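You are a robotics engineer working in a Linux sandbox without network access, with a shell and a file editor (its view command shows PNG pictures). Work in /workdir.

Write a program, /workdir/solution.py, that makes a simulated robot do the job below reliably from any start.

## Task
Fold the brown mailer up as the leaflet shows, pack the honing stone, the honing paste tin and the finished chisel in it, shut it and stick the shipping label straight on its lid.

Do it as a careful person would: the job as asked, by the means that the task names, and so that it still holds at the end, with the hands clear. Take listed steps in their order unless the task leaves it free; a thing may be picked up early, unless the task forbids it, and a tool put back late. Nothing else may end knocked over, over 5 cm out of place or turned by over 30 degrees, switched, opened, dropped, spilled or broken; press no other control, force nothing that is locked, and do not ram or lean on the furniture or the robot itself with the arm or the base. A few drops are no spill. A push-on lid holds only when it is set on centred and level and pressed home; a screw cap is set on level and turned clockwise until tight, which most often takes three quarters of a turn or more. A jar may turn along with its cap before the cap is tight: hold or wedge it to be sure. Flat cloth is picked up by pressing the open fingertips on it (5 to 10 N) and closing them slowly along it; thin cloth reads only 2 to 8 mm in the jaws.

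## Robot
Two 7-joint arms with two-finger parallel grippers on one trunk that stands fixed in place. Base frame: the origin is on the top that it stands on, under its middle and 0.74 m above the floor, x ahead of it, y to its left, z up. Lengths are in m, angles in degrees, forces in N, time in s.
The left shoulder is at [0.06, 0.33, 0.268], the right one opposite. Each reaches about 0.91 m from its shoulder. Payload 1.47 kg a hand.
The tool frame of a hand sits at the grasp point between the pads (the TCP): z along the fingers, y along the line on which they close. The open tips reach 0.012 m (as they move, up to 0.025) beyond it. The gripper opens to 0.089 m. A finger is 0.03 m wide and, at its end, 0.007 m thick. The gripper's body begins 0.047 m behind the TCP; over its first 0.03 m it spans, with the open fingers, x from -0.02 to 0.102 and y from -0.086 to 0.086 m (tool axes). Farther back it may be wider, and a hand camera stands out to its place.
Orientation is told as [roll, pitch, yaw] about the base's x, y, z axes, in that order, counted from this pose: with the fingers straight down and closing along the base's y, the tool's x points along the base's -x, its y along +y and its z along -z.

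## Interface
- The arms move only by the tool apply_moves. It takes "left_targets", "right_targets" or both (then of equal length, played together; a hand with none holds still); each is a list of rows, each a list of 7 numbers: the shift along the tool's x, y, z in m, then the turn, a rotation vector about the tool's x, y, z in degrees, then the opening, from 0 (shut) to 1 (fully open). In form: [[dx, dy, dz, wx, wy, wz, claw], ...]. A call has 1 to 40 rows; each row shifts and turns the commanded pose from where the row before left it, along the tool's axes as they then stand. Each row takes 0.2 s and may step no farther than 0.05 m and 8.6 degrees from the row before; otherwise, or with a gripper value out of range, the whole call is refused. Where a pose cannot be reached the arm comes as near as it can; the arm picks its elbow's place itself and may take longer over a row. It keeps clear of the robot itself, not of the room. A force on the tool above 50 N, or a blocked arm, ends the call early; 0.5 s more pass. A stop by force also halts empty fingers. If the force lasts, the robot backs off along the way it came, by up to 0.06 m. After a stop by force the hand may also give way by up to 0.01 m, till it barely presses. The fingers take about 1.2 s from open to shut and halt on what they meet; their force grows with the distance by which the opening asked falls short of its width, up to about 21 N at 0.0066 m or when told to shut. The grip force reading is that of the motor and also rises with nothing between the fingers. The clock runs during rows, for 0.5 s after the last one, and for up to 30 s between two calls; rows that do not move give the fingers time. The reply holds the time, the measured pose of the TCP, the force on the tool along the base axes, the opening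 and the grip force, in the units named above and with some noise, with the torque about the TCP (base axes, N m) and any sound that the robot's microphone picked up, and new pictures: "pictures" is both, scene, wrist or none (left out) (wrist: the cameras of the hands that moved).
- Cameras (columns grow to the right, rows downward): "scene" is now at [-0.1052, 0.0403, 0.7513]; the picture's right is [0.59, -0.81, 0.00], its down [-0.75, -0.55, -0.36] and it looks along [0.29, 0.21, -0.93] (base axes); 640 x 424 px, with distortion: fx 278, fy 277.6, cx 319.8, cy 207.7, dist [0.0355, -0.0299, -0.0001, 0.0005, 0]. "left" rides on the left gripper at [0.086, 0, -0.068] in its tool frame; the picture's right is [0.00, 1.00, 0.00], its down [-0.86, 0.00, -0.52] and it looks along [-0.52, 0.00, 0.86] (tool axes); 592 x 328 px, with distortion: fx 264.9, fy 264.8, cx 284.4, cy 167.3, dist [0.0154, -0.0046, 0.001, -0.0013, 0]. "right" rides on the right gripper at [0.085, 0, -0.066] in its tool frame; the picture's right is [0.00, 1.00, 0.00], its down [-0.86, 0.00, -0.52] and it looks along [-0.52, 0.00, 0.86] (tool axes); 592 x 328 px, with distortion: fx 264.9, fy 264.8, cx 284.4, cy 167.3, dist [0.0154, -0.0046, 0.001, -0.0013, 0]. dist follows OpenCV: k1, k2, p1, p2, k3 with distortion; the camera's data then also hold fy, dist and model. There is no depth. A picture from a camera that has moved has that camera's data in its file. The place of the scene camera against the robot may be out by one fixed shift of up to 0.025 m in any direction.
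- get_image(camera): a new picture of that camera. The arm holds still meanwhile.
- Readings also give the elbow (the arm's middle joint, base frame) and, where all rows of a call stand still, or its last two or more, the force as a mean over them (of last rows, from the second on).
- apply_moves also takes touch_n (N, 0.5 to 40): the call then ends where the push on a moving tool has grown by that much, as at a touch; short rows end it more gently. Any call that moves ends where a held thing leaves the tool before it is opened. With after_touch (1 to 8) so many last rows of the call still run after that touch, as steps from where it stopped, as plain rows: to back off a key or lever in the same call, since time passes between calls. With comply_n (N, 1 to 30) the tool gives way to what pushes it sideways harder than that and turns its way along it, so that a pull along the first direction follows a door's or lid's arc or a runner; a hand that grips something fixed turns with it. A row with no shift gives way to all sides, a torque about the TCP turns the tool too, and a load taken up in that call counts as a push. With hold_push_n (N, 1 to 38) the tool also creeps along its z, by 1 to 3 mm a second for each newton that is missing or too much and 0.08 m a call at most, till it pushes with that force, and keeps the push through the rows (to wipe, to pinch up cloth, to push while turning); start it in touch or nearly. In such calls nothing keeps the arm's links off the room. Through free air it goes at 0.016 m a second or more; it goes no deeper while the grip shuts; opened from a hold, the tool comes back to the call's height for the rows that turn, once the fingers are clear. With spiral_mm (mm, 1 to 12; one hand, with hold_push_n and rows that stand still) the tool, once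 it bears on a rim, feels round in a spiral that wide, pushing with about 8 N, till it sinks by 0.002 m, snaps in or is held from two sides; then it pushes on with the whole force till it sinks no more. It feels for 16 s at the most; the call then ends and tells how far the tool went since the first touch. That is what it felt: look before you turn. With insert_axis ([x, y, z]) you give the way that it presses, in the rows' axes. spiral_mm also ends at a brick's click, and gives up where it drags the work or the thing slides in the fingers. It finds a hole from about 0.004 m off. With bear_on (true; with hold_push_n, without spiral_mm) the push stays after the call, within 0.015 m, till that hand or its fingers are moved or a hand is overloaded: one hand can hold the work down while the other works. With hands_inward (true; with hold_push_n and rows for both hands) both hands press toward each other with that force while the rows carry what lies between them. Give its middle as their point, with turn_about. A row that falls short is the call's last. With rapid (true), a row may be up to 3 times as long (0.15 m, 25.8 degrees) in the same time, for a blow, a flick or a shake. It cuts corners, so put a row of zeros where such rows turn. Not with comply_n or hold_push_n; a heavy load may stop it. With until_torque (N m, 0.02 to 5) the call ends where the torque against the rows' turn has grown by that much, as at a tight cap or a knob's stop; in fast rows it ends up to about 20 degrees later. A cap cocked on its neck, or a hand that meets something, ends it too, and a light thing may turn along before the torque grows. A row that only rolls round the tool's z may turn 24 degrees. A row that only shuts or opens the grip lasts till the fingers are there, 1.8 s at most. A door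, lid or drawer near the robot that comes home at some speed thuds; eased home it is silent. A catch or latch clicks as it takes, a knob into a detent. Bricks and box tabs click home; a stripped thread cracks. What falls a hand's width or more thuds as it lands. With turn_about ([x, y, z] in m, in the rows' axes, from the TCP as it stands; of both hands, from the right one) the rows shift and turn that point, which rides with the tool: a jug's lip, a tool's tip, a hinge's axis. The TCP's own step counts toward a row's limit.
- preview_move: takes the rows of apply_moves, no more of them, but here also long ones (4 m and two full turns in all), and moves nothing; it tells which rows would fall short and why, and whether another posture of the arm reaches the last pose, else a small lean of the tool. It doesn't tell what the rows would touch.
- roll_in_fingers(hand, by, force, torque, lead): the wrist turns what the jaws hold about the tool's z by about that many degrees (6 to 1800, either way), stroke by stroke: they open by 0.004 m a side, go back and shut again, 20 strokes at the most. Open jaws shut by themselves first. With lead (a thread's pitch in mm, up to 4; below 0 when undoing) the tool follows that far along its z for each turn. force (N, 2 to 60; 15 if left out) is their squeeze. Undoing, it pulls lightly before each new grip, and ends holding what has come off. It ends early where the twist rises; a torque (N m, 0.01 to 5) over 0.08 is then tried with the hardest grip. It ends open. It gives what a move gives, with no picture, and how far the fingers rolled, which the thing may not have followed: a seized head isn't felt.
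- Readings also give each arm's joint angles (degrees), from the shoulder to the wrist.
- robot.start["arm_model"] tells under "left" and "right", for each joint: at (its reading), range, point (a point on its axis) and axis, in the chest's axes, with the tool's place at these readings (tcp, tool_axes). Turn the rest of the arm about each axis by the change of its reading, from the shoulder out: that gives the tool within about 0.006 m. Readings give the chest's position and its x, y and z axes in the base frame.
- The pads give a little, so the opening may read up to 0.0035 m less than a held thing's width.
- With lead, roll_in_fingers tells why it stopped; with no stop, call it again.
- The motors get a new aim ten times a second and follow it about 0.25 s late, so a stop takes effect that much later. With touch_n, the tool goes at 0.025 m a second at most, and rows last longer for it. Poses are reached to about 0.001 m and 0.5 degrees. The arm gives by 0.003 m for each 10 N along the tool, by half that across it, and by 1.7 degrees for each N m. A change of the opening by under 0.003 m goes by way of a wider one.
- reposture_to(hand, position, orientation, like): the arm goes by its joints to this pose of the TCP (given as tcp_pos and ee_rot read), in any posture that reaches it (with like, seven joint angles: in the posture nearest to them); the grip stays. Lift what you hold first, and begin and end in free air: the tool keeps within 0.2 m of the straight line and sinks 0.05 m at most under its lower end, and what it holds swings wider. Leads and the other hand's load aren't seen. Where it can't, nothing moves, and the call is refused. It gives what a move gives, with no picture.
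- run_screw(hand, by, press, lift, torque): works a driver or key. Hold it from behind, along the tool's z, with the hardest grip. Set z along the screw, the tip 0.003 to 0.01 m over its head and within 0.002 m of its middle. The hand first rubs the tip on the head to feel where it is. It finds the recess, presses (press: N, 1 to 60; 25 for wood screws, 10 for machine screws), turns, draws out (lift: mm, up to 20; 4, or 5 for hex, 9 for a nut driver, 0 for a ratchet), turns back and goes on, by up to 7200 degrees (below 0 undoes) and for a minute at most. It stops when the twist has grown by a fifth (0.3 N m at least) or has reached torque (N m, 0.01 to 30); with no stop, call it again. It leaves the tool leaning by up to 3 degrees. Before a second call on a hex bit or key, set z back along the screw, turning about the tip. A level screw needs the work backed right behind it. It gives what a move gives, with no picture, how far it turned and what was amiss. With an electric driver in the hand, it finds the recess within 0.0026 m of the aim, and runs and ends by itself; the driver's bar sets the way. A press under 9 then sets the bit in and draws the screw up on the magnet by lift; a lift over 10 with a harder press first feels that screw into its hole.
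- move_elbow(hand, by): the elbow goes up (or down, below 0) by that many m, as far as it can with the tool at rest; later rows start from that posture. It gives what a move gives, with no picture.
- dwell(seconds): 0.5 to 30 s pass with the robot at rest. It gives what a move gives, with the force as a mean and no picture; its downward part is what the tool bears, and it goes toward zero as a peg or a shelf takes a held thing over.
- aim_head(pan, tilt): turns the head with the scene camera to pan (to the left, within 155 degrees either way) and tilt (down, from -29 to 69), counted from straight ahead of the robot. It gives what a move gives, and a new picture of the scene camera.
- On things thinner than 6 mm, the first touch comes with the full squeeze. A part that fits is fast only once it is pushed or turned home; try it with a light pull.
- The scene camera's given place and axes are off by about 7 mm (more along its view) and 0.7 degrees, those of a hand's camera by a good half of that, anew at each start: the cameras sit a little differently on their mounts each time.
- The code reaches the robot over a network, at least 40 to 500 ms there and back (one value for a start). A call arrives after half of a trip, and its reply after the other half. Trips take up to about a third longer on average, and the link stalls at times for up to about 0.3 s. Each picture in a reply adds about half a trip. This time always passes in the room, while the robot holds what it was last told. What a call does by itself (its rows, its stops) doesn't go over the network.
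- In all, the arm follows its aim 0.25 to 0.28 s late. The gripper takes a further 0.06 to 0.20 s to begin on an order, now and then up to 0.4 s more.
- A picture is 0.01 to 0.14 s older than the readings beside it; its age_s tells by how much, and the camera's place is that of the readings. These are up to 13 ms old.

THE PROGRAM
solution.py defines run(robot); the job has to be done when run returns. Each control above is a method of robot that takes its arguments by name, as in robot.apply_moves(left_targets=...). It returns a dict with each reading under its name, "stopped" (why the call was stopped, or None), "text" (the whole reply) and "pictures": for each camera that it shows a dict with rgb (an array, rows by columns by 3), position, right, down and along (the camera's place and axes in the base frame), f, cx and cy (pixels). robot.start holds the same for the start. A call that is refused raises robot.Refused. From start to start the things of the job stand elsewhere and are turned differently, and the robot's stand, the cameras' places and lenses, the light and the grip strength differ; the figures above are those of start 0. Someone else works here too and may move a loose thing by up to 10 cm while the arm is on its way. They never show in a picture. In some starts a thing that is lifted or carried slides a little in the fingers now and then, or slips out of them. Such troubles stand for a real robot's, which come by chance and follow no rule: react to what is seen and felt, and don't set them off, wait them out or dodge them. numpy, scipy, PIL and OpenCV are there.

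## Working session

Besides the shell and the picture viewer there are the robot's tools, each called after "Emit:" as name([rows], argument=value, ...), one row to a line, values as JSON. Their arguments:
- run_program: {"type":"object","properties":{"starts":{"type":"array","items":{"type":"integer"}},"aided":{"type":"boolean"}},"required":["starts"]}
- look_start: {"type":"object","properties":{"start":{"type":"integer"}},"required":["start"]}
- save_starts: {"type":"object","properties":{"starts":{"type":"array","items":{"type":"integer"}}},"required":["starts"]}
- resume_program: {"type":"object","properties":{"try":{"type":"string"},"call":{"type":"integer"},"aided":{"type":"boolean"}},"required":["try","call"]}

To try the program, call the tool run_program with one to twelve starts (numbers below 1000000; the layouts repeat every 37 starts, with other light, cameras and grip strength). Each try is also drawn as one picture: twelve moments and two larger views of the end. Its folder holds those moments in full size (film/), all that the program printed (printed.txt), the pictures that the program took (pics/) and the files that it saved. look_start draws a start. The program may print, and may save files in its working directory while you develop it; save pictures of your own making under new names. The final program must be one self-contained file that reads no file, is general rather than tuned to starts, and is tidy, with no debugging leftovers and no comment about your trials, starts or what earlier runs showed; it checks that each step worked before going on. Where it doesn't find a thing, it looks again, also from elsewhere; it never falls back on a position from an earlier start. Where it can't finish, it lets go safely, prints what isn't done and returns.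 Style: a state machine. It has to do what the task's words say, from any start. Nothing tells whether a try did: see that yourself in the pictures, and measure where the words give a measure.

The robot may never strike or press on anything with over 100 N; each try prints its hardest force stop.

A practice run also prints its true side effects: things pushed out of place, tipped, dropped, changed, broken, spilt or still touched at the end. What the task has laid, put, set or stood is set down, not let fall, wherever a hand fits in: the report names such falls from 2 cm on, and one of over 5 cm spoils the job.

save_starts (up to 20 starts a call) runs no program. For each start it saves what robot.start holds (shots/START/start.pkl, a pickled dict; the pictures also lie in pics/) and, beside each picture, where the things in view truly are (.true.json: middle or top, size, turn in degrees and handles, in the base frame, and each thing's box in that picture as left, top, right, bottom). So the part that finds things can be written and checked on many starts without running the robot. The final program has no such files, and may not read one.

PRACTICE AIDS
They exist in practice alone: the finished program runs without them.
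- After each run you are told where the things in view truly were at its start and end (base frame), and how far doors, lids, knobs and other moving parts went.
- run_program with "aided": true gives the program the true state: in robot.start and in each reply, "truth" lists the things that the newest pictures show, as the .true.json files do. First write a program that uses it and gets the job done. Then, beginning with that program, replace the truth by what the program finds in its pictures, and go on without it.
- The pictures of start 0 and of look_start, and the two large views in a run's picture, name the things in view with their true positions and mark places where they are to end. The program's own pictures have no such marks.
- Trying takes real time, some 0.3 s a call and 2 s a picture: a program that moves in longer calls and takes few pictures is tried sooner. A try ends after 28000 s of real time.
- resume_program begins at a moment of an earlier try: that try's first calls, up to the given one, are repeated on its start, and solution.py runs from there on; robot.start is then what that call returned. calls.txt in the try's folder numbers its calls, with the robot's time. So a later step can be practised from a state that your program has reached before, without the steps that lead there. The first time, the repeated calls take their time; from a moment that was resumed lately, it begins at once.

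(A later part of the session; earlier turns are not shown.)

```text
truly, parts that move: brown mailer right inner wall turns from 90 (shut) to 0 (open) degrees: 0 at the start, 0 to 106 on the way, 91.5 at the end; brown mailer right front ear turns from 90 (shut) to 0 (open) degrees: -0 at the start, -64.1 to 165.4 on the way, 89.5 at the end; brown mailer right wall top turns from 90 (shut) to 0 (open) degrees: 0 at the start, 0 to 98.6 on the way, 87.9 at the end; brown mailer right outer wall turns from 90 (shut) to 0 (open) degrees: 0 at the start, 0 to 90.4 on the way, 89.5 at the end; brown mailer left front ear turns from 90 (shut) to 0 (open) degrees: -0 at the start, -64.1 to 167.2 on the way, 89.5 at the end; brown mailer right back ear turns from 90 (shut) to 0 (open) degrees: 0 at the start, -0.9 to 165.9 on the way, 89.5 at the end; brown mailer front wall turns from 90 (shut) to 0 (open) degrees: 0 at the start, 0 to 160.6 on the way, 87.4 at the end; brown mailer left outer wall turns from 90 (shut) to 0 (open) degrees: 0 at the start, -0.7 to 90.4 on the way, 89.6 at the end
calls 567 cpu 49 trouble: a move ended early: stopped (right hand): the held thing left

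start 4461: the program ran to its end; ended at 827 s after 598 calls; force stops 0; side effects: none; picture: runs/091_start4461/film.png
truly, at the start (base frame, m): brown mailer middle [0.244, -0.3, 0.002], turned 83.0 degrees; honing stone middle [0.119, -0.72, 0.009], turned -95.0 degrees; brown mailer inside top [0.24, -0.3, 0.003], turned 83.0 degrees; honing paste tin middle [0.283, -0.717, 0.009], turned -59.0 degrees; finished chisel middle [0.016, -0.49, 0.01], turned 160.0 degrees; shipping label middle [0.166, 0.148, 0.075], turned 61.0 degrees; brown mailer right front ear middle [0.35, -0.18, 0.002], turned to -0.0 degrees (shut 90.0, open 0.0); brown mailer right inner wall middle [0.268, -0.093, 0.002], turned to 0.0 degrees (shut 90.0, open 0.0); brown mailer right wall top middle [0.264, -0.127, 0.002], turned to 0.0 degrees (shut 90.0, open 0.0); brown mailer right outer wall middle [0.26, -0.161, 0.002], turned to 0.0 degrees (shut 90.0, open 0.0); brown mailer front wall middle [0.336, -0.311, 0.002], turned to 0.0 degrees (shut 90.0, open 0.0); brown mailer right back ear middle [0.168, -0.158, 0.002], turned to 0.0 degrees (shut 90.0, open 0.0); maple dowel middle [0.137, -1.022, 0.033], turned 90.0 degrees; brown mailer left inner wall middle [0.219, -0.508, 0.002], turned to 0.0 degrees (shut 90.0, open 0.0); label feeder middle [0.138, 0.164, 0.038], turned 61.0 degrees; brown mailer left wall top middle [0.223, -0.474, 0.002], turned to 0.0 degrees (shut 90.0, open 0.0)
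truly, at the end (base frame, m): brown mailer middle [0.285, -0.073, 0.002], turned 119.0 degrees; shipping label middle [0.269, -0.052, 0.064], turned 119.0 degrees; brown mailer left wall top middle [0.337, -0.165, 0.065], turned to 83.9 degrees (shut 90.0, open 0.0); brown mailer left lid wing middle [0.329, -0.161, 0.039], turned to 89.1 degrees (shut 90.0, open 0.0); brown mailer left outer wall middle [0.338, -0.168, 0.033], turned to 89.6 degrees (shut 90.0, open 0.0); brown mailer left inner wall middle [0.335, -0.162, 0.034], turned to 95.4 degrees (shut 90.0, open 0.0); brown mailer right wall top middle [0.234, 0.019, 0.065], turned to 84.7 degrees (shut 90.0, open 0.0); brown mailer front wall middle [0.34, -0.043, 0.033], turned to 87.5 degrees (shut 90.0, open 0.0); brown mailer right front ear middle [0.265, 0.036, 0.033], turned to 89.5 degrees (shut 90.0, open 0.0); brown mailer tuck flap middle [0.335, -0.046, 0.032], turned to 83.9 degrees (shut 90.0, open 0.0); brown mailer lid middle [0.281, -0.076, 0.062], turned to 95.2 degrees (shut 90.0, open 0.0); brown mailer right lid wing middle [0.234, 0.01, 0.039], turned to 89.1 degrees (shut 90.0, open 0.0); brown mailer right inner wall middle [0.236, 0.015, 0.034], turned to 94.7 degrees (shut 90.0, open 0.0); brown mailer right outer wall middle [0.233, 0.022, 0.033], turned to 89.6 degrees (shut 90.0, open 0.0); brown mailer back wall middle [0.23, -0.104, 0.033], turned to 87.0 degrees (shut 90.0, open 0.0); label feeder middle [0.138, 0.164, 0.038], turned 61.0 degrees
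truly, parts that move: brown mailer right front ear turns from 90 (shut) to 0 (open) degrees: -0 at the start, -61 to 167.3 on the way, 89.5 at the end; brown mailer right inner wall turns from 90 (shut) to 0 (open) degrees: 0 at the start, 0 to 108.7 on the way, 94.7 at the end; brown mailer right wall top turns from 90 (shut) to 0 (open) degrees: 0 at the start, -0.6 to 98.7 on the way, 84.7 at the end; brown mailer right outer wall turns from 90 (shut) to 0 (open) degrees: 0 at the start, -0.8 to 90.4 on the way, 89.6 at the end; brown mailer front wall turns from 90 (shut) to 0 (open) degrees: 0 at the start, 0 to 159.8 on the way, 87.5 at the end; brown mailer right back ear turns from 90 (shut) to 0 (open) degrees: 0 at the start, -3.4 to 165.3 on the way, 89.5 at the end; brown mailer left inner wall turns from 90 (shut) to 0 (open) degrees: 0 at the start, 0 to 108.7 on the way, 95.4 at the end; brown mailer left wall top turns from 90 (shut) to 0 (open) degrees: 0 at the start, 0 to 98.7 on the way, 83.9 at the end
calls 598 cpu 64 trouble: a move ended early: stopped (right hand): the held thing left

start 4455: the program ran to its end; ended at 850 s after 604 calls; force stops 0; side effects: none; picture: runs/091_start4455/film.png
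truly, at the start (base frame, m): brown mailer middle [0.237, 0.201, 0.002], turned 74.0 degrees; honing stone middle [0.031, -0.202, 0.009], turned -32.0 degrees; brown mailer inside top [0.233, 0.202, 0.003], turned 74.0 degrees; honing paste tin middle [0.273, -0.227, 0.009], turned 37.0 degrees; finished chisel middle [0.193, -0.101, 0.01], turned 21.0 degrees; shipping label middle [0.034, 0.541, 0.075], turned 115.0 degrees; brown mailer right inner wall middle [0.295, 0.402, 0.002], turned to 0.0 degrees (shut 90.0, open 0.0); brown mailer right wall top middle [0.285, 0.369, 0.002], turned to 0.0 degrees (shut 90.0, open 0.0); brown mailer right front ear middle [0.362, 0.303, 0.002], turned to -0.0 degrees (shut 90.0, open 0.0); brown mailer right outer wall middle [0.276, 0.335, 0.002], turned to 0.0 degrees (shut 90.0, open 0.0); brown mailer left front ear middle [0.288, 0.048, 0.002], turned to -0.0 degrees (shut 90.0, open 0.0); brown mailer front wall middle [0.326, 0.175, 0.002], turned to 0.0 degrees (shut 90.0, open 0.0); brown mailer right back ear middle [0.185, 0.354, 0.002], turned to 0.0 degrees (shut 90.0, open 0.0); brown mailer left outer wall middle [0.198, 0.066, 0.002], turned to 0.0 degrees (shut 90.0, open 0.0); brown mailer left wall top middle [0.188, 0.033, 0.002], turned to 0.0 degrees (shut 90.0, open 0.0); brown mailer left inner wall middle [0.179, 0.0, 0.002], turned to 0.0 degrees (shut 90.0, open 0.0)
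truly, at the end (base frame, m): shipping label middle [0.316, 0.188, 0.064], turned 91.0 degrees; brown mailer left wall top middle [0.319, 0.057, 0.065], turned to 85.3 degrees (shut 90.0, open 0.0); brown mailer right wall top middle [0.316, 0.267, 0.065], turned to 85.2 degrees (shut 90.0, open 0.0); brown mailer left front ear middle [0.355, 0.058, 0.033], turned to 89.5 degrees (shut 90.0, open 0.0); brown mailer right front ear middle [0.351, 0.268, 0.033], turned to 89.5 degrees (shut 90.0, open 0.0); brown mailer left lid wing middle [0.313, 0.065, 0.039], turned to 89.1 degrees (shut 90.0, open 0.0); brown mailer left outer wall middle [0.319, 0.054, 0.033], turned to 89.5 degrees (shut 90.0, open 0.0); brown mailer left inner wall middle [0.319, 0.061, 0.034], turned to 94.0 degrees (shut 90.0, open 0.0); brown mailer right lid wing middle [0.31, 0.259, 0.039], turned to 89.1 degrees (shut 90.0, open 0.0); brown mailer right outer wall middle [0.316, 0.271, 0.033], turned to 89.5 degrees (shut 90.0, open 0.0); brown mailer right inner wall middle [0.316, 0.264, 0.034], turned to 94.1 degrees (shut 90.0, open 0.0); brown mailer lid middle [0.311, 0.162, 0.062], turned to 96.1 degrees (shut 90.0, open 0.0); brown mailer front wall middle [0.38, 0.163, 0.033], turned to 87.4 degrees (shut 90.0, open 0.0); brown mailer tuck flap middle [0.374, 0.163, 0.032], turned to 82.8 degrees (shut 90.0, open 0.0); brown mailer back wall middle [0.254, 0.161, 0.033], turned to 86.1 degrees (shut 90.0, open 0.0)
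truly, parts that move: brown mailer right inner wall turns from 90 (shut) to 0 (open) degrees: 0 at the start, 0 to 108.5 on the way, 94.1 at the end; brown mailer right wall top turns from 90 (shut) to 0 (open) degrees: 0 at the start, 0 to 99 on the way, 85.2 at the end; brown mailer right front ear turns from 90 (shut) to 0 (open) degrees: -0 at the start, -61.5 to 164.8 on the way, 89.5 at the end; brown mailer right outer wall turns from 90 (shut) to 0 (open) degrees: 0 at the start, 0 to 90.4 on the way, 89.5 at the end; brown mailer left front ear turns from 90 (shut) to 0 (open) degrees: -0 at the start, -61.5 to 165.7 on the way, 89.5 at the end; brown mailer front wall turns from 90 (shut) to 0 (open) degrees: 0 at the start, 0 to 159.8 on the way, 87.4 at the end; brown mailer right back ear turns from 90 (shut) to 0 (open) degrees: 0 at the start, -0.8 to 165.4 on the way, 89.5 at the end; brown mailer left outer wall turns from 90 (shut) to 0 (open) degrees: 0 at the start, -0.6 to 90.4 on the way, 89.5 at the end
calls 604 cpu 54

start 4464: the program ran to its end; ended at 830 s after 575 calls; force stops 0; side effects: none; picture: runs/091_start4464/film.png
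truly, at the start (base frame, m): brown mailer middle [0.269, -0.115, 0.002], turned 87.0 degrees; honing stone middle [0.231, -0.566, 0.009], turned 176.0 degrees; brown mailer inside top [0.265, -0.115, 0.003], turned 87.0 degrees; honing paste tin middle [0.366, -0.405, 0.009], turned 167.0 degrees; finished chisel middle [0.191, -0.469, 0.01], turned 39.0 degrees; shipping label middle [0.156, 0.147, 0.075], turned 56.0 degrees; brown mailer right front ear middle [0.369, 0.012, 0.002], turned to -0.0 degrees (shut 90.0, open 0.0); brown mailer front wall middle [0.362, -0.121, 0.002], turned to 0.0 degrees (shut 90.0, open 0.0); brown mailer right outer wall middle [0.278, 0.025, 0.002], turned to 0.0 degrees (shut 90.0, open 0.0); maple dowel middle [0.187, -0.972, 0.033], turned 90.0 degrees; brown mailer right wall top middle [0.28, 0.06, 0.002], turned to 0.0 degrees (shut 90.0, open 0.0); brown mailer right inner wall middle [0.282, 0.094, 0.002], turned to 0.0 degrees (shut 90.0, open 0.0); maple dowel middle [0.187, -1.014, 0.033], turned 90.0 degrees; brown mailer left front ear middle [0.353, -0.253, 0.002], turned to -0.0 degrees (shut 90.0, open 0.0); brown mailer right back ear middle [0.186, 0.023, 0.002], turned to 0.0 degrees (shut 90.0, open 0.0); dowel rack middle [0.187, -1.035, 0.011], turned 90.0 degrees
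truly, at the end (base frame, m): shipping label middle [0.324, -0.139, 0.064], turned 109.0 degrees; brown mailer left wall top middle [0.368, -0.261, 0.065], turned to 83.5 degrees (shut 90.0, open 0.0); brown mailer right wall top middle [0.3, -0.062, 0.065], turned to 84.7 degrees (shut 90.0, open 0.0); brown mailer left lid wing middle [0.363, -0.254, 0.039], turned to 89.1 degrees (shut 90.0, open 0.0); brown mailer left outer wall middle [0.37, -0.264, 0.033], turned to 89.6 degrees (shut 90.0, open 0.0); brown mailer left inner wall middle [0.367, -0.257, 0.034], turned to 95.8 degrees (shut 90.0, open 0.0); brown mailer right front ear middle [0.333, -0.05, 0.033], turned to 89.5 degrees (shut 90.0, open 0.0); brown mailer right lid wing middle [0.3, -0.07, 0.039], turned to 89.1 degrees (shut 90.0, open 0.0); brown mailer front wall middle [0.394, -0.141, 0.033], turned to 87.6 degrees (shut 90.0, open 0.0); brown mailer lid middle [0.331, -0.162, 0.062], turned to 93.6 degrees (shut 90.0, open 0.0); brown mailer right inner wall middle [0.301, -0.065, 0.034], turned to 94.6 degrees (shut 90.0, open 0.0); brown mailer right outer wall middle [0.299, -0.059, 0.033], turned to 89.6 degrees (shut 90.0, open 0.0); brown mailer tuck flap middle [0.389, -0.142, 0.032], turned to 85.6 degrees (shut 90.0, open 0.0); brown mailer back wall middle [0.275, -0.181, 0.033], turned to 88.6 degrees (shut 90.0, open 0.0); label feeder middle [0.129, 0.165, 0.038], turned 56.0 degrees
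truly, parts that move: brown mailer right front ear turns from 90 (shut) to 0 (open) degrees: -0 at the start, -62.8 to 168.9 on the way, 89.5 at the end; brown mailer front wall turns from 90 (shut) to 0 (open) degrees: 0 at the start, 0 to 160.1 on the way, 87.6 at the end; brown mailer right outer wall turns from 90 (shut) to 0 (open) degrees: 0 at the start, -0.1 to 90.4 on the way, 89.6 at the end; brown mailer right wall top turns from 90 (shut) to 0 (open) degrees: 0 at the start, -0.6 to 98.4 on the way, 84.7 at the end; brown mailer right inner wall turns from 90 (shut) to 0 (open) degrees: 0 at the start, 0 to 108.5 on the way, 94.6 at the end; brown mailer left front ear turns from 90 (shut) to 0 (open) degrees: -0 at the start, -62.8 to 167.5 on the way, 89.5 at the end; brown mailer right back ear turns from 90 (shut) to 0 (open) degrees: 0 at the start, -4.2 to 166.6 on the way, 89.5 at the end; brown mailer left inner wall turns from 90 (shut) to 0 (open) degrees: 0 at the start, 0 to 107.1 on the way, 95.8 at the end
calls 575 cpu 49

start 4473: the program ran to its end; ended at 912 s after 572 calls; force stops 0; side effects: none; picture: runs/091_start4473/film.png
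truly, at the start (base frame, m): brown mailer middle [0.321, 0.116, 0.002], turned 90.0 degrees; honing stone middle [0.418, -0.334, 0.009], turned -102.0 degrees; brown mailer inside top [0.317, 0.116, 0.003], turned 90.0 degrees; honing paste tin middle [0.411, -0.218, 0.009], turned -25.0 degrees; finished chisel middle [0.256, -0.209, 0.01], turned -154.0 degrees; shipping label middle [0.162, 0.565, 0.075], turned 71.0 degrees; brown mailer left inner wall middle [0.32, -0.094, 0.002], turned to 0.0 degrees (shut 90.0, open 0.0); brown mailer right front ear middle [0.412, 0.248, 0.002], turned to -0.0 degrees (shut 90.0, open 0.0); brown mailer left wall top middle [0.32, -0.059, 0.002], turned to 0.0 degrees (shut 90.0, open 0.0); brown mailer left front ear middle [0.412, -0.017, 0.002], turned to -0.0 degrees (shut 90.0, open 0.0); brown mailer front wall middle [0.413, 0.115, 0.002], turned to 0.0 degrees (shut 90.0, open 0.0); brown mailer right outer wall middle [0.321, 0.256, 0.002], turned to 0.0 degrees (shut 90.0, open 0.0); brown mailer left outer wall middle [0.32, -0.024, 0.002], turned to 0.0 degrees (shut 90.0, open 0.0); brown mailer right wall top middle [0.321, 0.29, 0.002], turned to 0.0 degrees (shut 90.0, open 0.0); brown mailer right inner wall middle [0.321, 0.325, 0.002], turned to 0.0 degrees (shut 90.0, open 0.0); brown mailer right back ear middle [0.229, 0.248, 0.002], turned to 0.0 degrees (shut 90.0, open 0.0)
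truly, at the end (base frame, m): shipping label middle [0.382, 0.193, 0.064], turned 95.0 degrees; brown mailer left wall top middle [0.396, 0.064, 0.065], turned to 83.1 degrees (shut 90.0, open 0.0); brown mailer right wall top middle [0.377, 0.274, 0.065], turned to 85.0 degrees (shut 90.0, open 0.0); brown mailer right front ear middle [0.412, 0.277, 0.033], turned to 89.5 degrees (shut 90.0, open 0.0); brown mailer left lid wing middle [0.39, 0.071, 0.039], turned to 89.1 degrees (shut 90.0, open 0.0); brown mailer left outer wall middle [0.397, 0.061, 0.033], turned to 89.6 degrees (shut 90.0, open 0.0); brown mailer left inner wall middle [0.396, 0.068, 0.034], turned to 96.2 degrees (shut 90.0, open 0.0); brown mailer right lid wing middle [0.372, 0.265, 0.039], turned to 89.1 degrees (shut 90.0, open 0.0); brown mailer right outer wall middle [0.377, 0.277, 0.033], turned to 89.6 degrees (shut 90.0, open 0.0); brown mailer right inner wall middle [0.377, 0.27, 0.034], turned to 94.3 degrees (shut 90.0, open 0.0); brown mailer lid middle [0.381, 0.168, 0.062], turned to 95.8 degrees (shut 90.0, open 0.0); brown mailer front wall middle [0.449, 0.175, 0.033], turned to 87.7 degrees (shut 90.0, open 0.0); brown mailer tuck flap middle [0.443, 0.174, 0.032], turned to 83.2 degrees (shut 90.0, open 0.0); brown mailer back wall middle [0.323, 0.163, 0.033], turned to 86.3 degrees (shut 90.0, open 0.0)
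truly, parts that move: brown mailer left inner wall turns from 90 (shut) to 0 (open) degrees: 0 at the start, 0 to 108.5 on the way, 96.2 at the end; brown mailer right front ear turns from 90 (shut) to 0 (open) degrees: -0 at the start, -58.8 to 165.3 on the way, 89.5 at the end; brown mailer left wall top turns from 90 (shut) to 0 (open) degrees: 0 at the start, -0.6 to 99.2 on the way, 83.1 at the end; brown mailer left front ear turns from 90 (shut) to 0 (open) degrees: -0 at the start, -58.8 to 165.8 on the way, 89.5 at the end; brown mailer front wall turns from 90 (shut) to 0 (open) degrees: 0 at the start, 0 to 158.7 on the way, 87.7 at the end; brown mailer right outer wall turns from 90 (shut) to 0 (open) degrees: 0 at the start, 0 to 90.4 on the way, 89.6 at the end; brown mailer left outer wall turns from 90 (shut) to 0 (open) degrees: 0 at the start, -0.1 to 90.4 on the way, 89.6 at the end; brown mailer right wall top turns from 90 (shut) to 0 (open) degrees: 0 at the start, 0 to 99.2 on the way, 85 at the end
calls 572 cpu 50

start 4441: the program ran to its end; ended at 1071 s after 597 calls; force stops 0; side effects: none; picture: runs/091_start4441/film.png
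truly, at the start (base frame, m): brown mailer middle [0.235, 0.093, 0.002], turned 115.0 degrees; honing stone middle [0.304, -0.29, 0.009], turned -125.0 degrees; brown mailer inside top [0.231, 0.091, 0.003], turned 115.0 degrees; honing paste tin middle [0.372, -0.136, 0.011], turned -164.0 degrees; finished chisel middle [0.166, -0.137, 0.01], turned 13.0 degrees; shipping label middle [0.156, 0.507, 0.075], turned 119.0 degrees; brown mailer left inner wall middle [0.322, -0.098, 0.002], turned to -0.0 degrees (shut 90.0, open 0.0); brown mailer left wall top middle [0.307, -0.066, 0.002], turned to -0.0 degrees (shut 90.0, open 0.0); brown mailer left front ear middle [0.373, 0.01, 0.002], turned to 0.0 degrees (shut 90.0, open 0.0); brown mailer left outer wall middle [0.293, -0.035, 0.002], turned to 0.0 degrees (shut 90.0, open 0.0); brown mailer left back ear middle [0.206, -0.066, 0.002], turned to 0.0 degrees (shut 90.0, open 0.0); brown mailer right front ear middle [0.263, 0.251, 0.002], turned to 0.0 degrees (shut 90.0, open 0.0); brown mailer front wall middle [0.319, 0.131, 0.002], turned to 0.0 degrees (shut 90.0, open 0.0); brown mailer left lid wing middle [0.116, -0.094, 0.002], turned to 0.0 degrees (shut 90.0, open 0.0); brown mailer right outer wall middle [0.177, 0.22, 0.002], turned to 0.0 degrees (shut 90.0, open 0.0); brown mailer back wall middle [0.15, 0.054, 0.002], turned to -0.0 degrees (shut 90.0, open 0.0)
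truly, at the end (base frame, m): shipping label middle [0.356, 0.17, 0.064], turned 90.0 degrees; brown mailer left wall top middle [0.359, 0.038, 0.065], turned to 84.1 degrees (shut 90.0, open 0.0); brown mailer right wall top middle [0.356, 0.249, 0.065], turned to 84.8 degrees (shut 90.0, open 0.0); brown mailer left front ear middle [0.394, 0.039, 0.033], turned to 89.5 degrees (shut 90.0, open 0.0); brown mailer left lid wing middle [0.354, 0.046, 0.039], turned to 89.1 degrees (shut 90.0, open 0.0); brown mailer right lid wing middle [0.351, 0.241, 0.039], turned to 89.1 degrees (shut 90.0, open 0.0); brown mailer left outer wall middle [0.359, 0.035, 0.033], turned to 89.6 degrees (shut 90.0, open 0.0); brown mailer left inner wall middle [0.359, 0.042, 0.034], turned to 95.3 degrees (shut 90.0, open 0.0); brown mailer right outer wall middle [0.356, 0.252, 0.033], turned to 89.6 degrees (shut 90.0, open 0.0); brown mailer right inner wall middle [0.356, 0.245, 0.034], turned to 94.6 degrees (shut 90.0, open 0.0); brown mailer lid middle [0.352, 0.143, 0.062], turned to 95.5 degrees (shut 90.0, open 0.0); brown mailer front wall middle [0.42, 0.144, 0.033], turned to 87.9 degrees (shut 90.0, open 0.0); brown mailer tuck flap middle [0.414, 0.144, 0.032], turned to 83.5 degrees (shut 90.0, open 0.0); brown mailer back wall middle [0.294, 0.142, 0.033], turned to 86.6 degrees (shut 90.0, open 0.0)
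truly, parts that move: brown mailer left inner wall turns from 90 (shut) to 0 (open) degrees: -0 at the start, -0 to 108.7 on the way, 95.3 at the end; brown mailer left wall top turns from 90 (shut) to 0 (open) degrees: -0 at the start, -0.6 to 99.3 on the way, 84.1 at the end; brown mailer left front ear turns from 90 (shut) to 0 (open) degrees: 0 at the start, -75.9 to 166.3 on the way, 89.5 at the end; brown mailer left outer wall turns from 90 (shut) to 0 (open) degrees: 0 at the start, 0 to 90.4 on the way, 89.6 at the end; brown mailer left back ear turns from 90 (shut) to 0 (open) degrees: 0 at the start, -2.8 to 170.9 on the way, 89.5 at the end; brown mailer right front ear turns from 90 (shut) to 0 (open) degrees: 0 at the start, -75.9 to 164 on the way, 89.5 at the end; brown mailer front wall turns from 90 (shut) to 0 (open) degrees: 0 at the start, 0 to 163.1 on the way, 87.9 at the end; brown mailer left lid wing turns from 90 (shut) to 0 (open) degrees: 0 at the start, 0 to 157.2 on the way, 89.1 at the end
calls 597 cpu 51

start 4448: the program ran to its end; ended at 881 s after 594 calls; force stops 0; side effects: none; picture: runs/091_start4448/film.png
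truly, at the start (base frame, m): brown mailer middle [0.231, 0.17, 0.002], turned 118.0 degrees; honing stone middle [0.13, -0.204, 0.009], turned 6.0 degrees; brown mailer inside top [0.227, 0.168, 0.003], turned 118.0 degrees; honing paste tin middle [0.28, -0.258, 0.009], turned 125.0 degrees; finished chisel middle [0.196, -0.118, 0.01], turned 174.0 degrees; shipping label middle [0.085, 0.523, 0.075], turned 109.0 degrees; brown mailer left inner wall middle [0.331, -0.014, 0.002], turned to 0.0 degrees (shut 90.0, open 0.0); brown mailer left wall top middle [0.314, 0.016, 0.002], turned to 0.0 degrees (shut 90.0, open 0.0); brown mailer left front ear middle [0.375, 0.097, 0.002], turned to -0.0 degrees (shut 90.0, open 0.0); brown mailer left outer wall middle [0.298, 0.047, 0.002], turned to 0.0 degrees (shut 90.0, open 0.0); brown mailer left back ear middle [0.213, 0.01, 0.002], turned to 0.0 degrees (shut 90.0, open 0.0); brown mailer front wall middle [0.313, 0.214, 0.002], turned to 0.0 degrees (shut 90.0, open 0.0); brown mailer right front ear middle [0.248, 0.33, 0.002], turned to -0.0 degrees (shut 90.0, open 0.0); brown mailer right outer wall middle [0.164, 0.293, 0.002], turned to 0.0 degrees (shut 90.0, open 0.0); brown mailer left lid wing middle [0.125, -0.024, 0.002], turned to 0.0 degrees (shut 90.0, open 0.0); brown mailer right wall top middle [0.148, 0.324, 0.002], turned to 0.0 degrees (shut 90.0, open 0.0)
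truly, at the end (base frame, m): shipping label middle [0.313, 0.185, 0.064], turned 92.0 degrees; brown mailer left wall top middle [0.318, 0.055, 0.065], turned to 84.8 degrees (shut 90.0, open 0.0); brown mailer right wall top middle [0.313, 0.265, 0.065], turned to 84.8 degrees (shut 90.0, open 0.0); brown mailer right front ear middle [0.348, 0.266, 0.033], turned to 89.5 degrees (shut 90.0, open 0.0); brown mailer left front ear middle [0.353, 0.056, 0.033], turned to 89.5 degrees (shut 90.0, open 0.0); brown mailer left lid wing middle [0.313, 0.063, 0.039], turned to 89.1 degrees (shut 90.0, open 0.0); brown mailer right lid wing middle [0.309, 0.257, 0.039], turned to 89.1 degrees (shut 90.0, open 0.0); brown mailer left outer wall middle [0.318, 0.052, 0.033], turned to 89.6 degrees (shut 90.0, open 0.0); brown mailer right outer wall middle [0.313, 0.269, 0.033], turned to 89.6 degrees (shut 90.0, open 0.0); brown mailer left inner wall middle [0.318, 0.059, 0.034], turned to 94.5 degrees (shut 90.0, open 0.0); brown mailer right inner wall middle [0.313, 0.262, 0.034], turned to 94.5 degrees (shut 90.0, open 0.0); brown mailer lid middle [0.311, 0.16, 0.062], turned to 95.1 degrees (shut 90.0, open 0.0); brown mailer front wall middle [0.378, 0.162, 0.033], turned to 87.7 degrees (shut 90.0, open 0.0); brown mailer tuck flap middle [0.372, 0.161, 0.032], turned to 84.0 degrees (shut 90.0, open 0.0); brown mailer back wall middle [0.253, 0.159, 0.033], turned to 87.1 degrees (shut 90.0, open 0.0)
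truly, parts that move: brown mailer left inner wall turns from 90 (shut) to 0 (open) degrees: 0 at the start, 0 to 108.6 on the way, 94.5 at the end; brown mailer left wall top turns from 90 (shut) to 0 (open) degrees: 0 at the start, -0.6 to 99 on the way, 84.8 at the end; brown mailer left front ear turns from 90 (shut) to 0 (open) degrees: -0 at the start, -62.4 to 167.7 on the way, 89.5 at the end; brown mailer left outer wall turns from 90 (shut) to 0 (open) degrees: 0 at the start, -0.3 to 90.4 on the way, 89.6 at the end; brown mailer left back ear turns from 90 (shut) to 0 (open) degrees: 0 at the start, -3.8 to 170.2 on the way, 89.5 at the end; brown mailer front wall turns from 90 (shut) to 0 (open) degrees: 0 at the start, 0 to 160.1 on the way, 87.7 at the end; brown mailer right front ear turns from 90 (shut) to 0 (open) degrees: -0 at the start, -62.4 to 167.7 on the way, 89.5 at the end; brown mailer right outer wall turns from 90 (shut) to 0 (open) degrees: 0 at the start, 0 to 90.4 on the way, 89.6 at the end
calls 594 cpu 54

start 4453: the program ran to its end; ended at 636 s after 491 calls; force stops 0; side effects: none; picture: runs/091_start4453/film.png
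truly, at the start (base frame, m): brown mailer middle [0.254, -0.261, 0.002], turned 53.0 degrees; honing stone middle [0.215, -0.671, 0.009], turned -165.0 degrees; brown mailer inside top [0.251, -0.258, 0.003], turned 53.0 degrees; honing paste tin middle [0.344, -0.461, 0.009], turned -6.0 degrees; finished chisel middle [0.208, -0.536, 0.01], turned 102.0 degrees; shipping label middle [0.182, 0.086, 0.075], turned 77.0 degrees; brown mailer right inner wall middle [0.379, -0.093, 0.002], turned to 0.0 degrees (shut 90.0, open 0.0); brown mailer right wall top middle [0.359, -0.121, 0.002], turned to 0.0 degrees (shut 90.0, open 0.0); brown mailer right outer wall middle [0.338, -0.148, 0.002], turned to 0.0 degrees (shut 90.0, open 0.0); brown mailer right back ear middle [0.26, -0.1, 0.002], turned to 0.0 degrees (shut 90.0, open 0.0); brown mailer right front ear middle [0.407, -0.21, 0.002], turned to -0.0 degrees (shut 90.0, open 0.0); brown mailer right lid wing middle [0.178, -0.053, 0.002], turned to 0.0 degrees (shut 90.0, open 0.0); label feeder middle [0.15, 0.093, 0.038], turned 77.0 degrees; brown mailer back wall middle [0.179, -0.205, 0.002], turned to -0.0 degrees (shut 90.0, open 0.0); brown mailer front wall middle [0.328, -0.316, 0.002], turned to 0.0 degrees (shut 90.0, open 0.0); brown mailer lid middle [0.106, -0.15, 0.002], turned to -0.0 degrees (shut 90.0, open 0.0)
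truly, at the end (base frame, m): brown mailer middle [0.391, -0.118, 0.002], turned 98.0 degrees; honing stone middle [0.215, -0.671, 0.009], turned -165.0 degrees; brown mailer inside top [0.387, -0.118, 0.003], turned 98.0 degrees; honing paste tin middle [0.385, -0.505, 0.009], turned -6.0 degrees; finished chisel middle [0.26, -0.58, 0.01], turned 0.0 degrees; shipping label middle [0.182, 0.086, 0.075], turned 77.0 degrees; brown mailer left inner wall middle [0.409, -0.239, 0.069], turned to 71.3 degrees (shut 90.0, open 0.0); brown mailer left wall top middle [0.413, -0.266, 0.052], turned to 34.8 degrees (shut 90.0, open 0.0); brown mailer right inner wall middle [0.375, 0.0, 0.069], turned to 71.4 degrees (shut 90.0, open 0.0); brown mailer right wall top middle [0.37, 0.028, 0.054], turned to 36.1 degrees (shut 90.0, open 0.0); brown mailer left front ear middle [0.441, -0.218, 0.033], turned to 86.4 degrees (shut 90.0, open 0.0); brown mailer right front ear middle [0.411, -0.007, 0.033], turned to 86.6 degrees (shut 90.0, open 0.0); brown mailer left outer wall middle [0.41, -0.246, 0.025], turned to 48.7 degrees (shut 90.0, open 0.0); brown mailer left back ear middle [0.352, -0.231, 0.042], turned to 86.0 degrees (shut 90.0, open 0.0); brown mailer right outer wall middle [0.373, 0.009, 0.026], turned to 51.5 degrees (shut 90.0, open 0.0); brown mailer left lid wing middle [0.271, -0.257, 0.097], turned to 0.1 degrees (shut 90.0, open 0.0)
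truly, parts that move: brown mailer right inner wall turns from 90 (shut) to 0 (open) degrees: 0 at the start, 0 to 120.2 on the way, 71.4 at the end; brown mailer right wall top turns from 90 (shut) to 0 (open) degrees: 0 at the start, -0.6 to 66.2 on the way, 36.1 at the end; brown mailer right outer wall turns from 90 (shut) to 0 (open) degrees: 0 at the start, -0.6 to 90.4 on the way, 51.5 at the end; brown mailer right back ear turns from 90 (shut) to 0 (open) degrees: 0 at the start, -3.3 to 165.8 on the way, 86.3 at the end; brown mailer right front ear turns from 90 (shut) to 0 (open) degrees: -0 at the start, -64.5 to 166.9 on the way, 86.6 at the end; brown mailer right lid wing turns from 90 (shut) to 0 (open) degrees: 0 at the start, 0 to 1.5 on the way, 1.1 at the end; brown mailer back wall turns from 90 (shut) to 0 (open) degrees: -0 at the start, -0 to 138 on the way, 57.4 at the end; brown mailer front wall turns from 90 (shut) to 0 (open) degrees: 0 at the start, 0 to 160.7 on the way, 87.7 at the end
calls 491 cpu 68 trouble: a side has sprung open | trouble: the mailer is not seen as it should be | trouble: nothing was felt under the holding hand | trouble: nothing was felt under the holding hand | trouble: the mailer is not seen as it should be | trouble: a finger landed on the back ear | trouble: the mailer is not seen as it should be | trouble: the mailer is not seen as it should be | trouble: the mailer i

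start 4460: the program ran to its end; ended at 1015 s after 601 calls; force stops 0; side effects: none; picture: runs/091_start4460/film.png
truly, at the start (base frame, m): brown mailer middle [0.268, -0.003, 0.002], turned 86.0 degrees; honing stone middle [0.172, -0.372, 0.009], turned -8.0 degrees; brown mailer inside top [0.264, -0.003, 0.003], turned 86.0 degrees; honing paste tin middle [0.327, -0.415, 0.009], turned 118.0 degrees; finished chisel middle [0.038, -0.178, 0.01], turned 62.0 degrees; shipping label middle [0.269, 0.491, 0.075], turned 130.0 degrees; brown mailer right front ear middle [0.37, 0.122, 0.002], turned to -0.0 degrees (shut 90.0, open 0.0); brown mailer front wall middle [0.361, -0.01, 0.002], turned to 0.0 degrees (shut 90.0, open 0.0); brown mailer right outer wall middle [0.279, 0.136, 0.002], turned to 0.0 degrees (shut 90.0, open 0.0); brown mailer right wall top middle [0.281, 0.171, 0.002], turned to 0.0 degrees (shut 90.0, open 0.0); brown mailer left inner wall middle [0.253, -0.212, 0.002], turned to 0.0 degrees (shut 90.0, open 0.0); brown mailer right inner wall middle [0.284, 0.205, 0.002], turned to 0.0 degrees (shut 90.0, open 0.0); brown mailer left front ear middle [0.35, -0.142, 0.002], turned to -0.0 degrees (shut 90.0, open 0.0); brown mailer left wall top middle [0.256, -0.178, 0.002], turned to 0.0 degrees (shut 90.0, open 0.0); brown mailer right back ear middle [0.187, 0.135, 0.002], turned to 0.0 degrees (shut 90.0, open 0.0); brown mailer back wall middle [0.176, 0.003, 0.002], turned to -0.0 degrees (shut 90.0, open 0.0)
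truly, at the end (base frame, m): shipping label middle [0.363, 0.184, 0.064], turned 91.0 degrees; brown mailer left wall top middle [0.37, 0.053, 0.065], turned to 84.7 degrees (shut 90.0, open 0.0); brown mailer right wall top middle [0.366, 0.264, 0.065], turned to 85.2 degrees (shut 90.0, open 0.0); brown mailer left front ear middle [0.406, 0.054, 0.033], turned to 89.5 degrees (shut 90.0, open 0.0); brown mailer right front ear middle [0.401, 0.264, 0.033], turned to 89.5 degrees (shut 90.0, open 0.0); brown mailer left lid wing middle [0.365, 0.061, 0.039], turned to 89.1 degrees (shut 90.0, open 0.0); brown mailer left outer wall middle [0.37, 0.05, 0.033], turned to 89.6 degrees (shut 90.0, open 0.0); brown mailer left inner wall middle [0.37, 0.057, 0.034], turned to 94.7 degrees (shut 90.0, open 0.0); brown mailer right lid wing middle [0.361, 0.256, 0.039], turned to 89.1 degrees (shut 90.0, open 0.0); brown mailer right outer wall middle [0.366, 0.267, 0.033], turned to 89.6 degrees (shut 90.0, open 0.0); brown mailer right inner wall middle [0.366, 0.26, 0.034], turned to 94.2 degrees (shut 90.0, open 0.0); brown mailer lid middle [0.363, 0.158, 0.062], turned to 95.6 degrees (shut 90.0, open 0.0); brown mailer front wall middle [0.431, 0.16, 0.033], turned to 87.3 degrees (shut 90.0, open 0.0); brown mailer tuck flap middle [0.424, 0.16, 0.032], turned to 83.4 degrees (shut 90.0, open 0.0); brown mailer back wall middle [0.305, 0.157, 0.033], turned to 86.5 degrees (shut 90.0, open 0.0); label feeder middle [0.243, 0.47, 0.038], turned 130.0 degrees
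truly, parts that move: brown mailer right front ear turns from 90 (shut) to 0 (open) degrees: -0 at the start, -60.1 to 164.4 on the way, 89.5 at the end; brown mailer front wall turns from 90 (shut) to 0 (open) degrees: 0 at the start, 0 to 159.2 on the way, 87.3 at the end; brown mailer right outer wall turns from 90 (shut) to 0 (open) degrees: 0 at the start, 0 to 90.4 on the way, 89.6 at the end; brown mailer right wall top turns from 90 (shut) to 0 (open) degrees: 0 at the start, 0 to 99.1 on the way, 85.2 at the end; brown mailer left inner wall turns from 90 (shut) to 0 (open) degrees: 0 at the start, 0 to 109.1 on the way, 94.7 at the end; brown mailer right inner wall turns from 90 (shut) to 0 (open) degrees: 0 at the start, 0 to 107.5 on the way, 94.2 at the end; brown mailer left front ear turns from 90 (shut) to 0 (open) degrees: -0 at the start, -60.1 to 166.1 on the way, 89.5 at the end; brown mailer left wall top turns from 90 (shut) to 0 (open) degrees: 0 at the start, -0.7 to 99.2 on the way, 84.7 at the end
calls 601 cpu 52 trouble: a finger landed on the tray's rim

start 4476: the program ran to its end; ended at 982 s after 563 calls; force stops 0; side effects: none; picture: runs/091_start4476/film.png
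truly, at the start (base frame, m): brown mailer middle [0.25, 0.219, 0.002], turned 98.0 degrees; honing stone middle [0.126, -0.239, 0.009], turned -173.0 degrees; brown mailer inside top [0.246, 0.219, 0.003], turned 98.0 degrees; honing paste tin middle [0.273, -0.244, 0.009], turned -44.0 degrees; finished chisel middle [0.223, -0.117, 0.01], turned 161.0 degrees; brown mailer right front ear middle [0.321, 0.364, 0.002], turned to -0.0 degrees (shut 90.0, open 0.0); brown mailer left front ear middle [0.36, 0.102, 0.002], turned to -0.0 degrees (shut 90.0, open 0.0); brown mailer right outer wall middle [0.229, 0.358, 0.002], turned to 0.0 degrees (shut 90.0, open 0.0); brown mailer front wall middle [0.342, 0.233, 0.002], turned to 0.0 degrees (shut 90.0, open 0.0); brown mailer left inner wall middle [0.281, 0.012, 0.002], turned to 0.0 degrees (shut 90.0, open 0.0); brown mailer left wall top middle [0.276, 0.046, 0.002], turned to 0.0 degrees (shut 90.0, open 0.0); brown mailer left outer wall middle [0.271, 0.081, 0.002], turned to 0.0 degrees (shut 90.0, open 0.0); brown mailer right back ear middle [0.14, 0.337, 0.002], turned to 0.0 degrees (shut 90.0, open 0.0)
truly, at the end (base frame, m): shipping label middle [0.36, 0.145, 0.064], turned 91.0 degrees; brown mailer left wall top middle [0.361, 0.015, 0.065], turned to 83.8 degrees (shut 90.0, open 0.0); brown mailer right wall top middle [0.358, 0.225, 0.065], turned to 86.1 degrees (shut 90.0, open 0.0); brown mailer left front ear middle [0.396, 0.016, 0.033], turned to 89.5 degrees (shut 90.0, open 0.0); brown mailer right front ear middle [0.393, 0.226, 0.033], turned to 89.5 degrees (shut 90.0, open 0.0); brown mailer left lid wing middle [0.356, 0.023, 0.039], turned to 89.1 degrees (shut 90.0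, open 0.0); brown mailer right lid wing middle [0.353, 0.218, 0.039], turned to 89.1 degrees (shut 90.0, open 0.0); brown mailer left outer wall middle [0.361, 0.012, 0.033], turned to 89.6 degrees (shut 90.0, open 0.0); brown mailer left inner wall middle [0.361, 0.019, 0.034], turned to 95.5 degrees (shut 90.0, open 0.0); brown mailer right outer wall middle [0.358, 0.229, 0.033], turned to 89.5 degrees (shut 90.0, open 0.0); brown mailer right inner wall middle [0.358, 0.222, 0.034], turned to 93.3 degrees (shut 90.0, open 0.0); brown mailer lid middle [0.354, 0.12, 0.062], turned to 95.5 degrees (shut 90.0, open 0.0); brown mailer front wall middle [0.422, 0.121, 0.033], turned to 87.7 degrees (shut 90.0, open 0.0); brown mailer tuck flap middle [0.416, 0.121, 0.032], turned to 83.6 degrees (shut 90.0, open 0.0); brown mailer back wall middle [0.296, 0.119, 0.033], turned to 86.7 degrees (shut 90.0, open 0.0)
truly, parts that move: brown mailer right front ear turns from 90 (shut) to 0 (open) degrees: -0 at the start, -73.4 to 165.1 on the way, 89.5 at the end; brown mailer left front ear turns from 90 (shut) to 0 (open) degrees: -0 at the start, -73.4 to 166.7 on the way, 89.5 at the end; brown mailer right outer wall turns from 90 (shut) to 0 (open) degrees: 0 at the start, 0 to 90.4 on the way, 89.5 at the end; brown mailer front wall turns from 90 (shut) to 0 (open) degrees: 0 at the start, 0 to 162.5 on the way, 87.7 at the end; brown mailer left inner wall turns from 90 (shut) to 0 (open) degrees: 0 at the start, 0 to 108.6 on the way, 95.5 at the end; brown mailer left wall top turns from 90 (shut) to 0 (open) degrees: 0 at the start, -0.7 to 99.3 on the way, 83.8 at the end; brown mailer left outer wall turns from 90 (shut) to 0 (open) degrees: 0 at the start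, -0.3 to 90.4 on the way, 89.6 at the end; brown mailer right back ear turns from 90 (shut) to 0 (open) degrees: 0 at the start, -0.8 to 164.7 on the way, 89.5 at the end
calls 563 cpu 51
```

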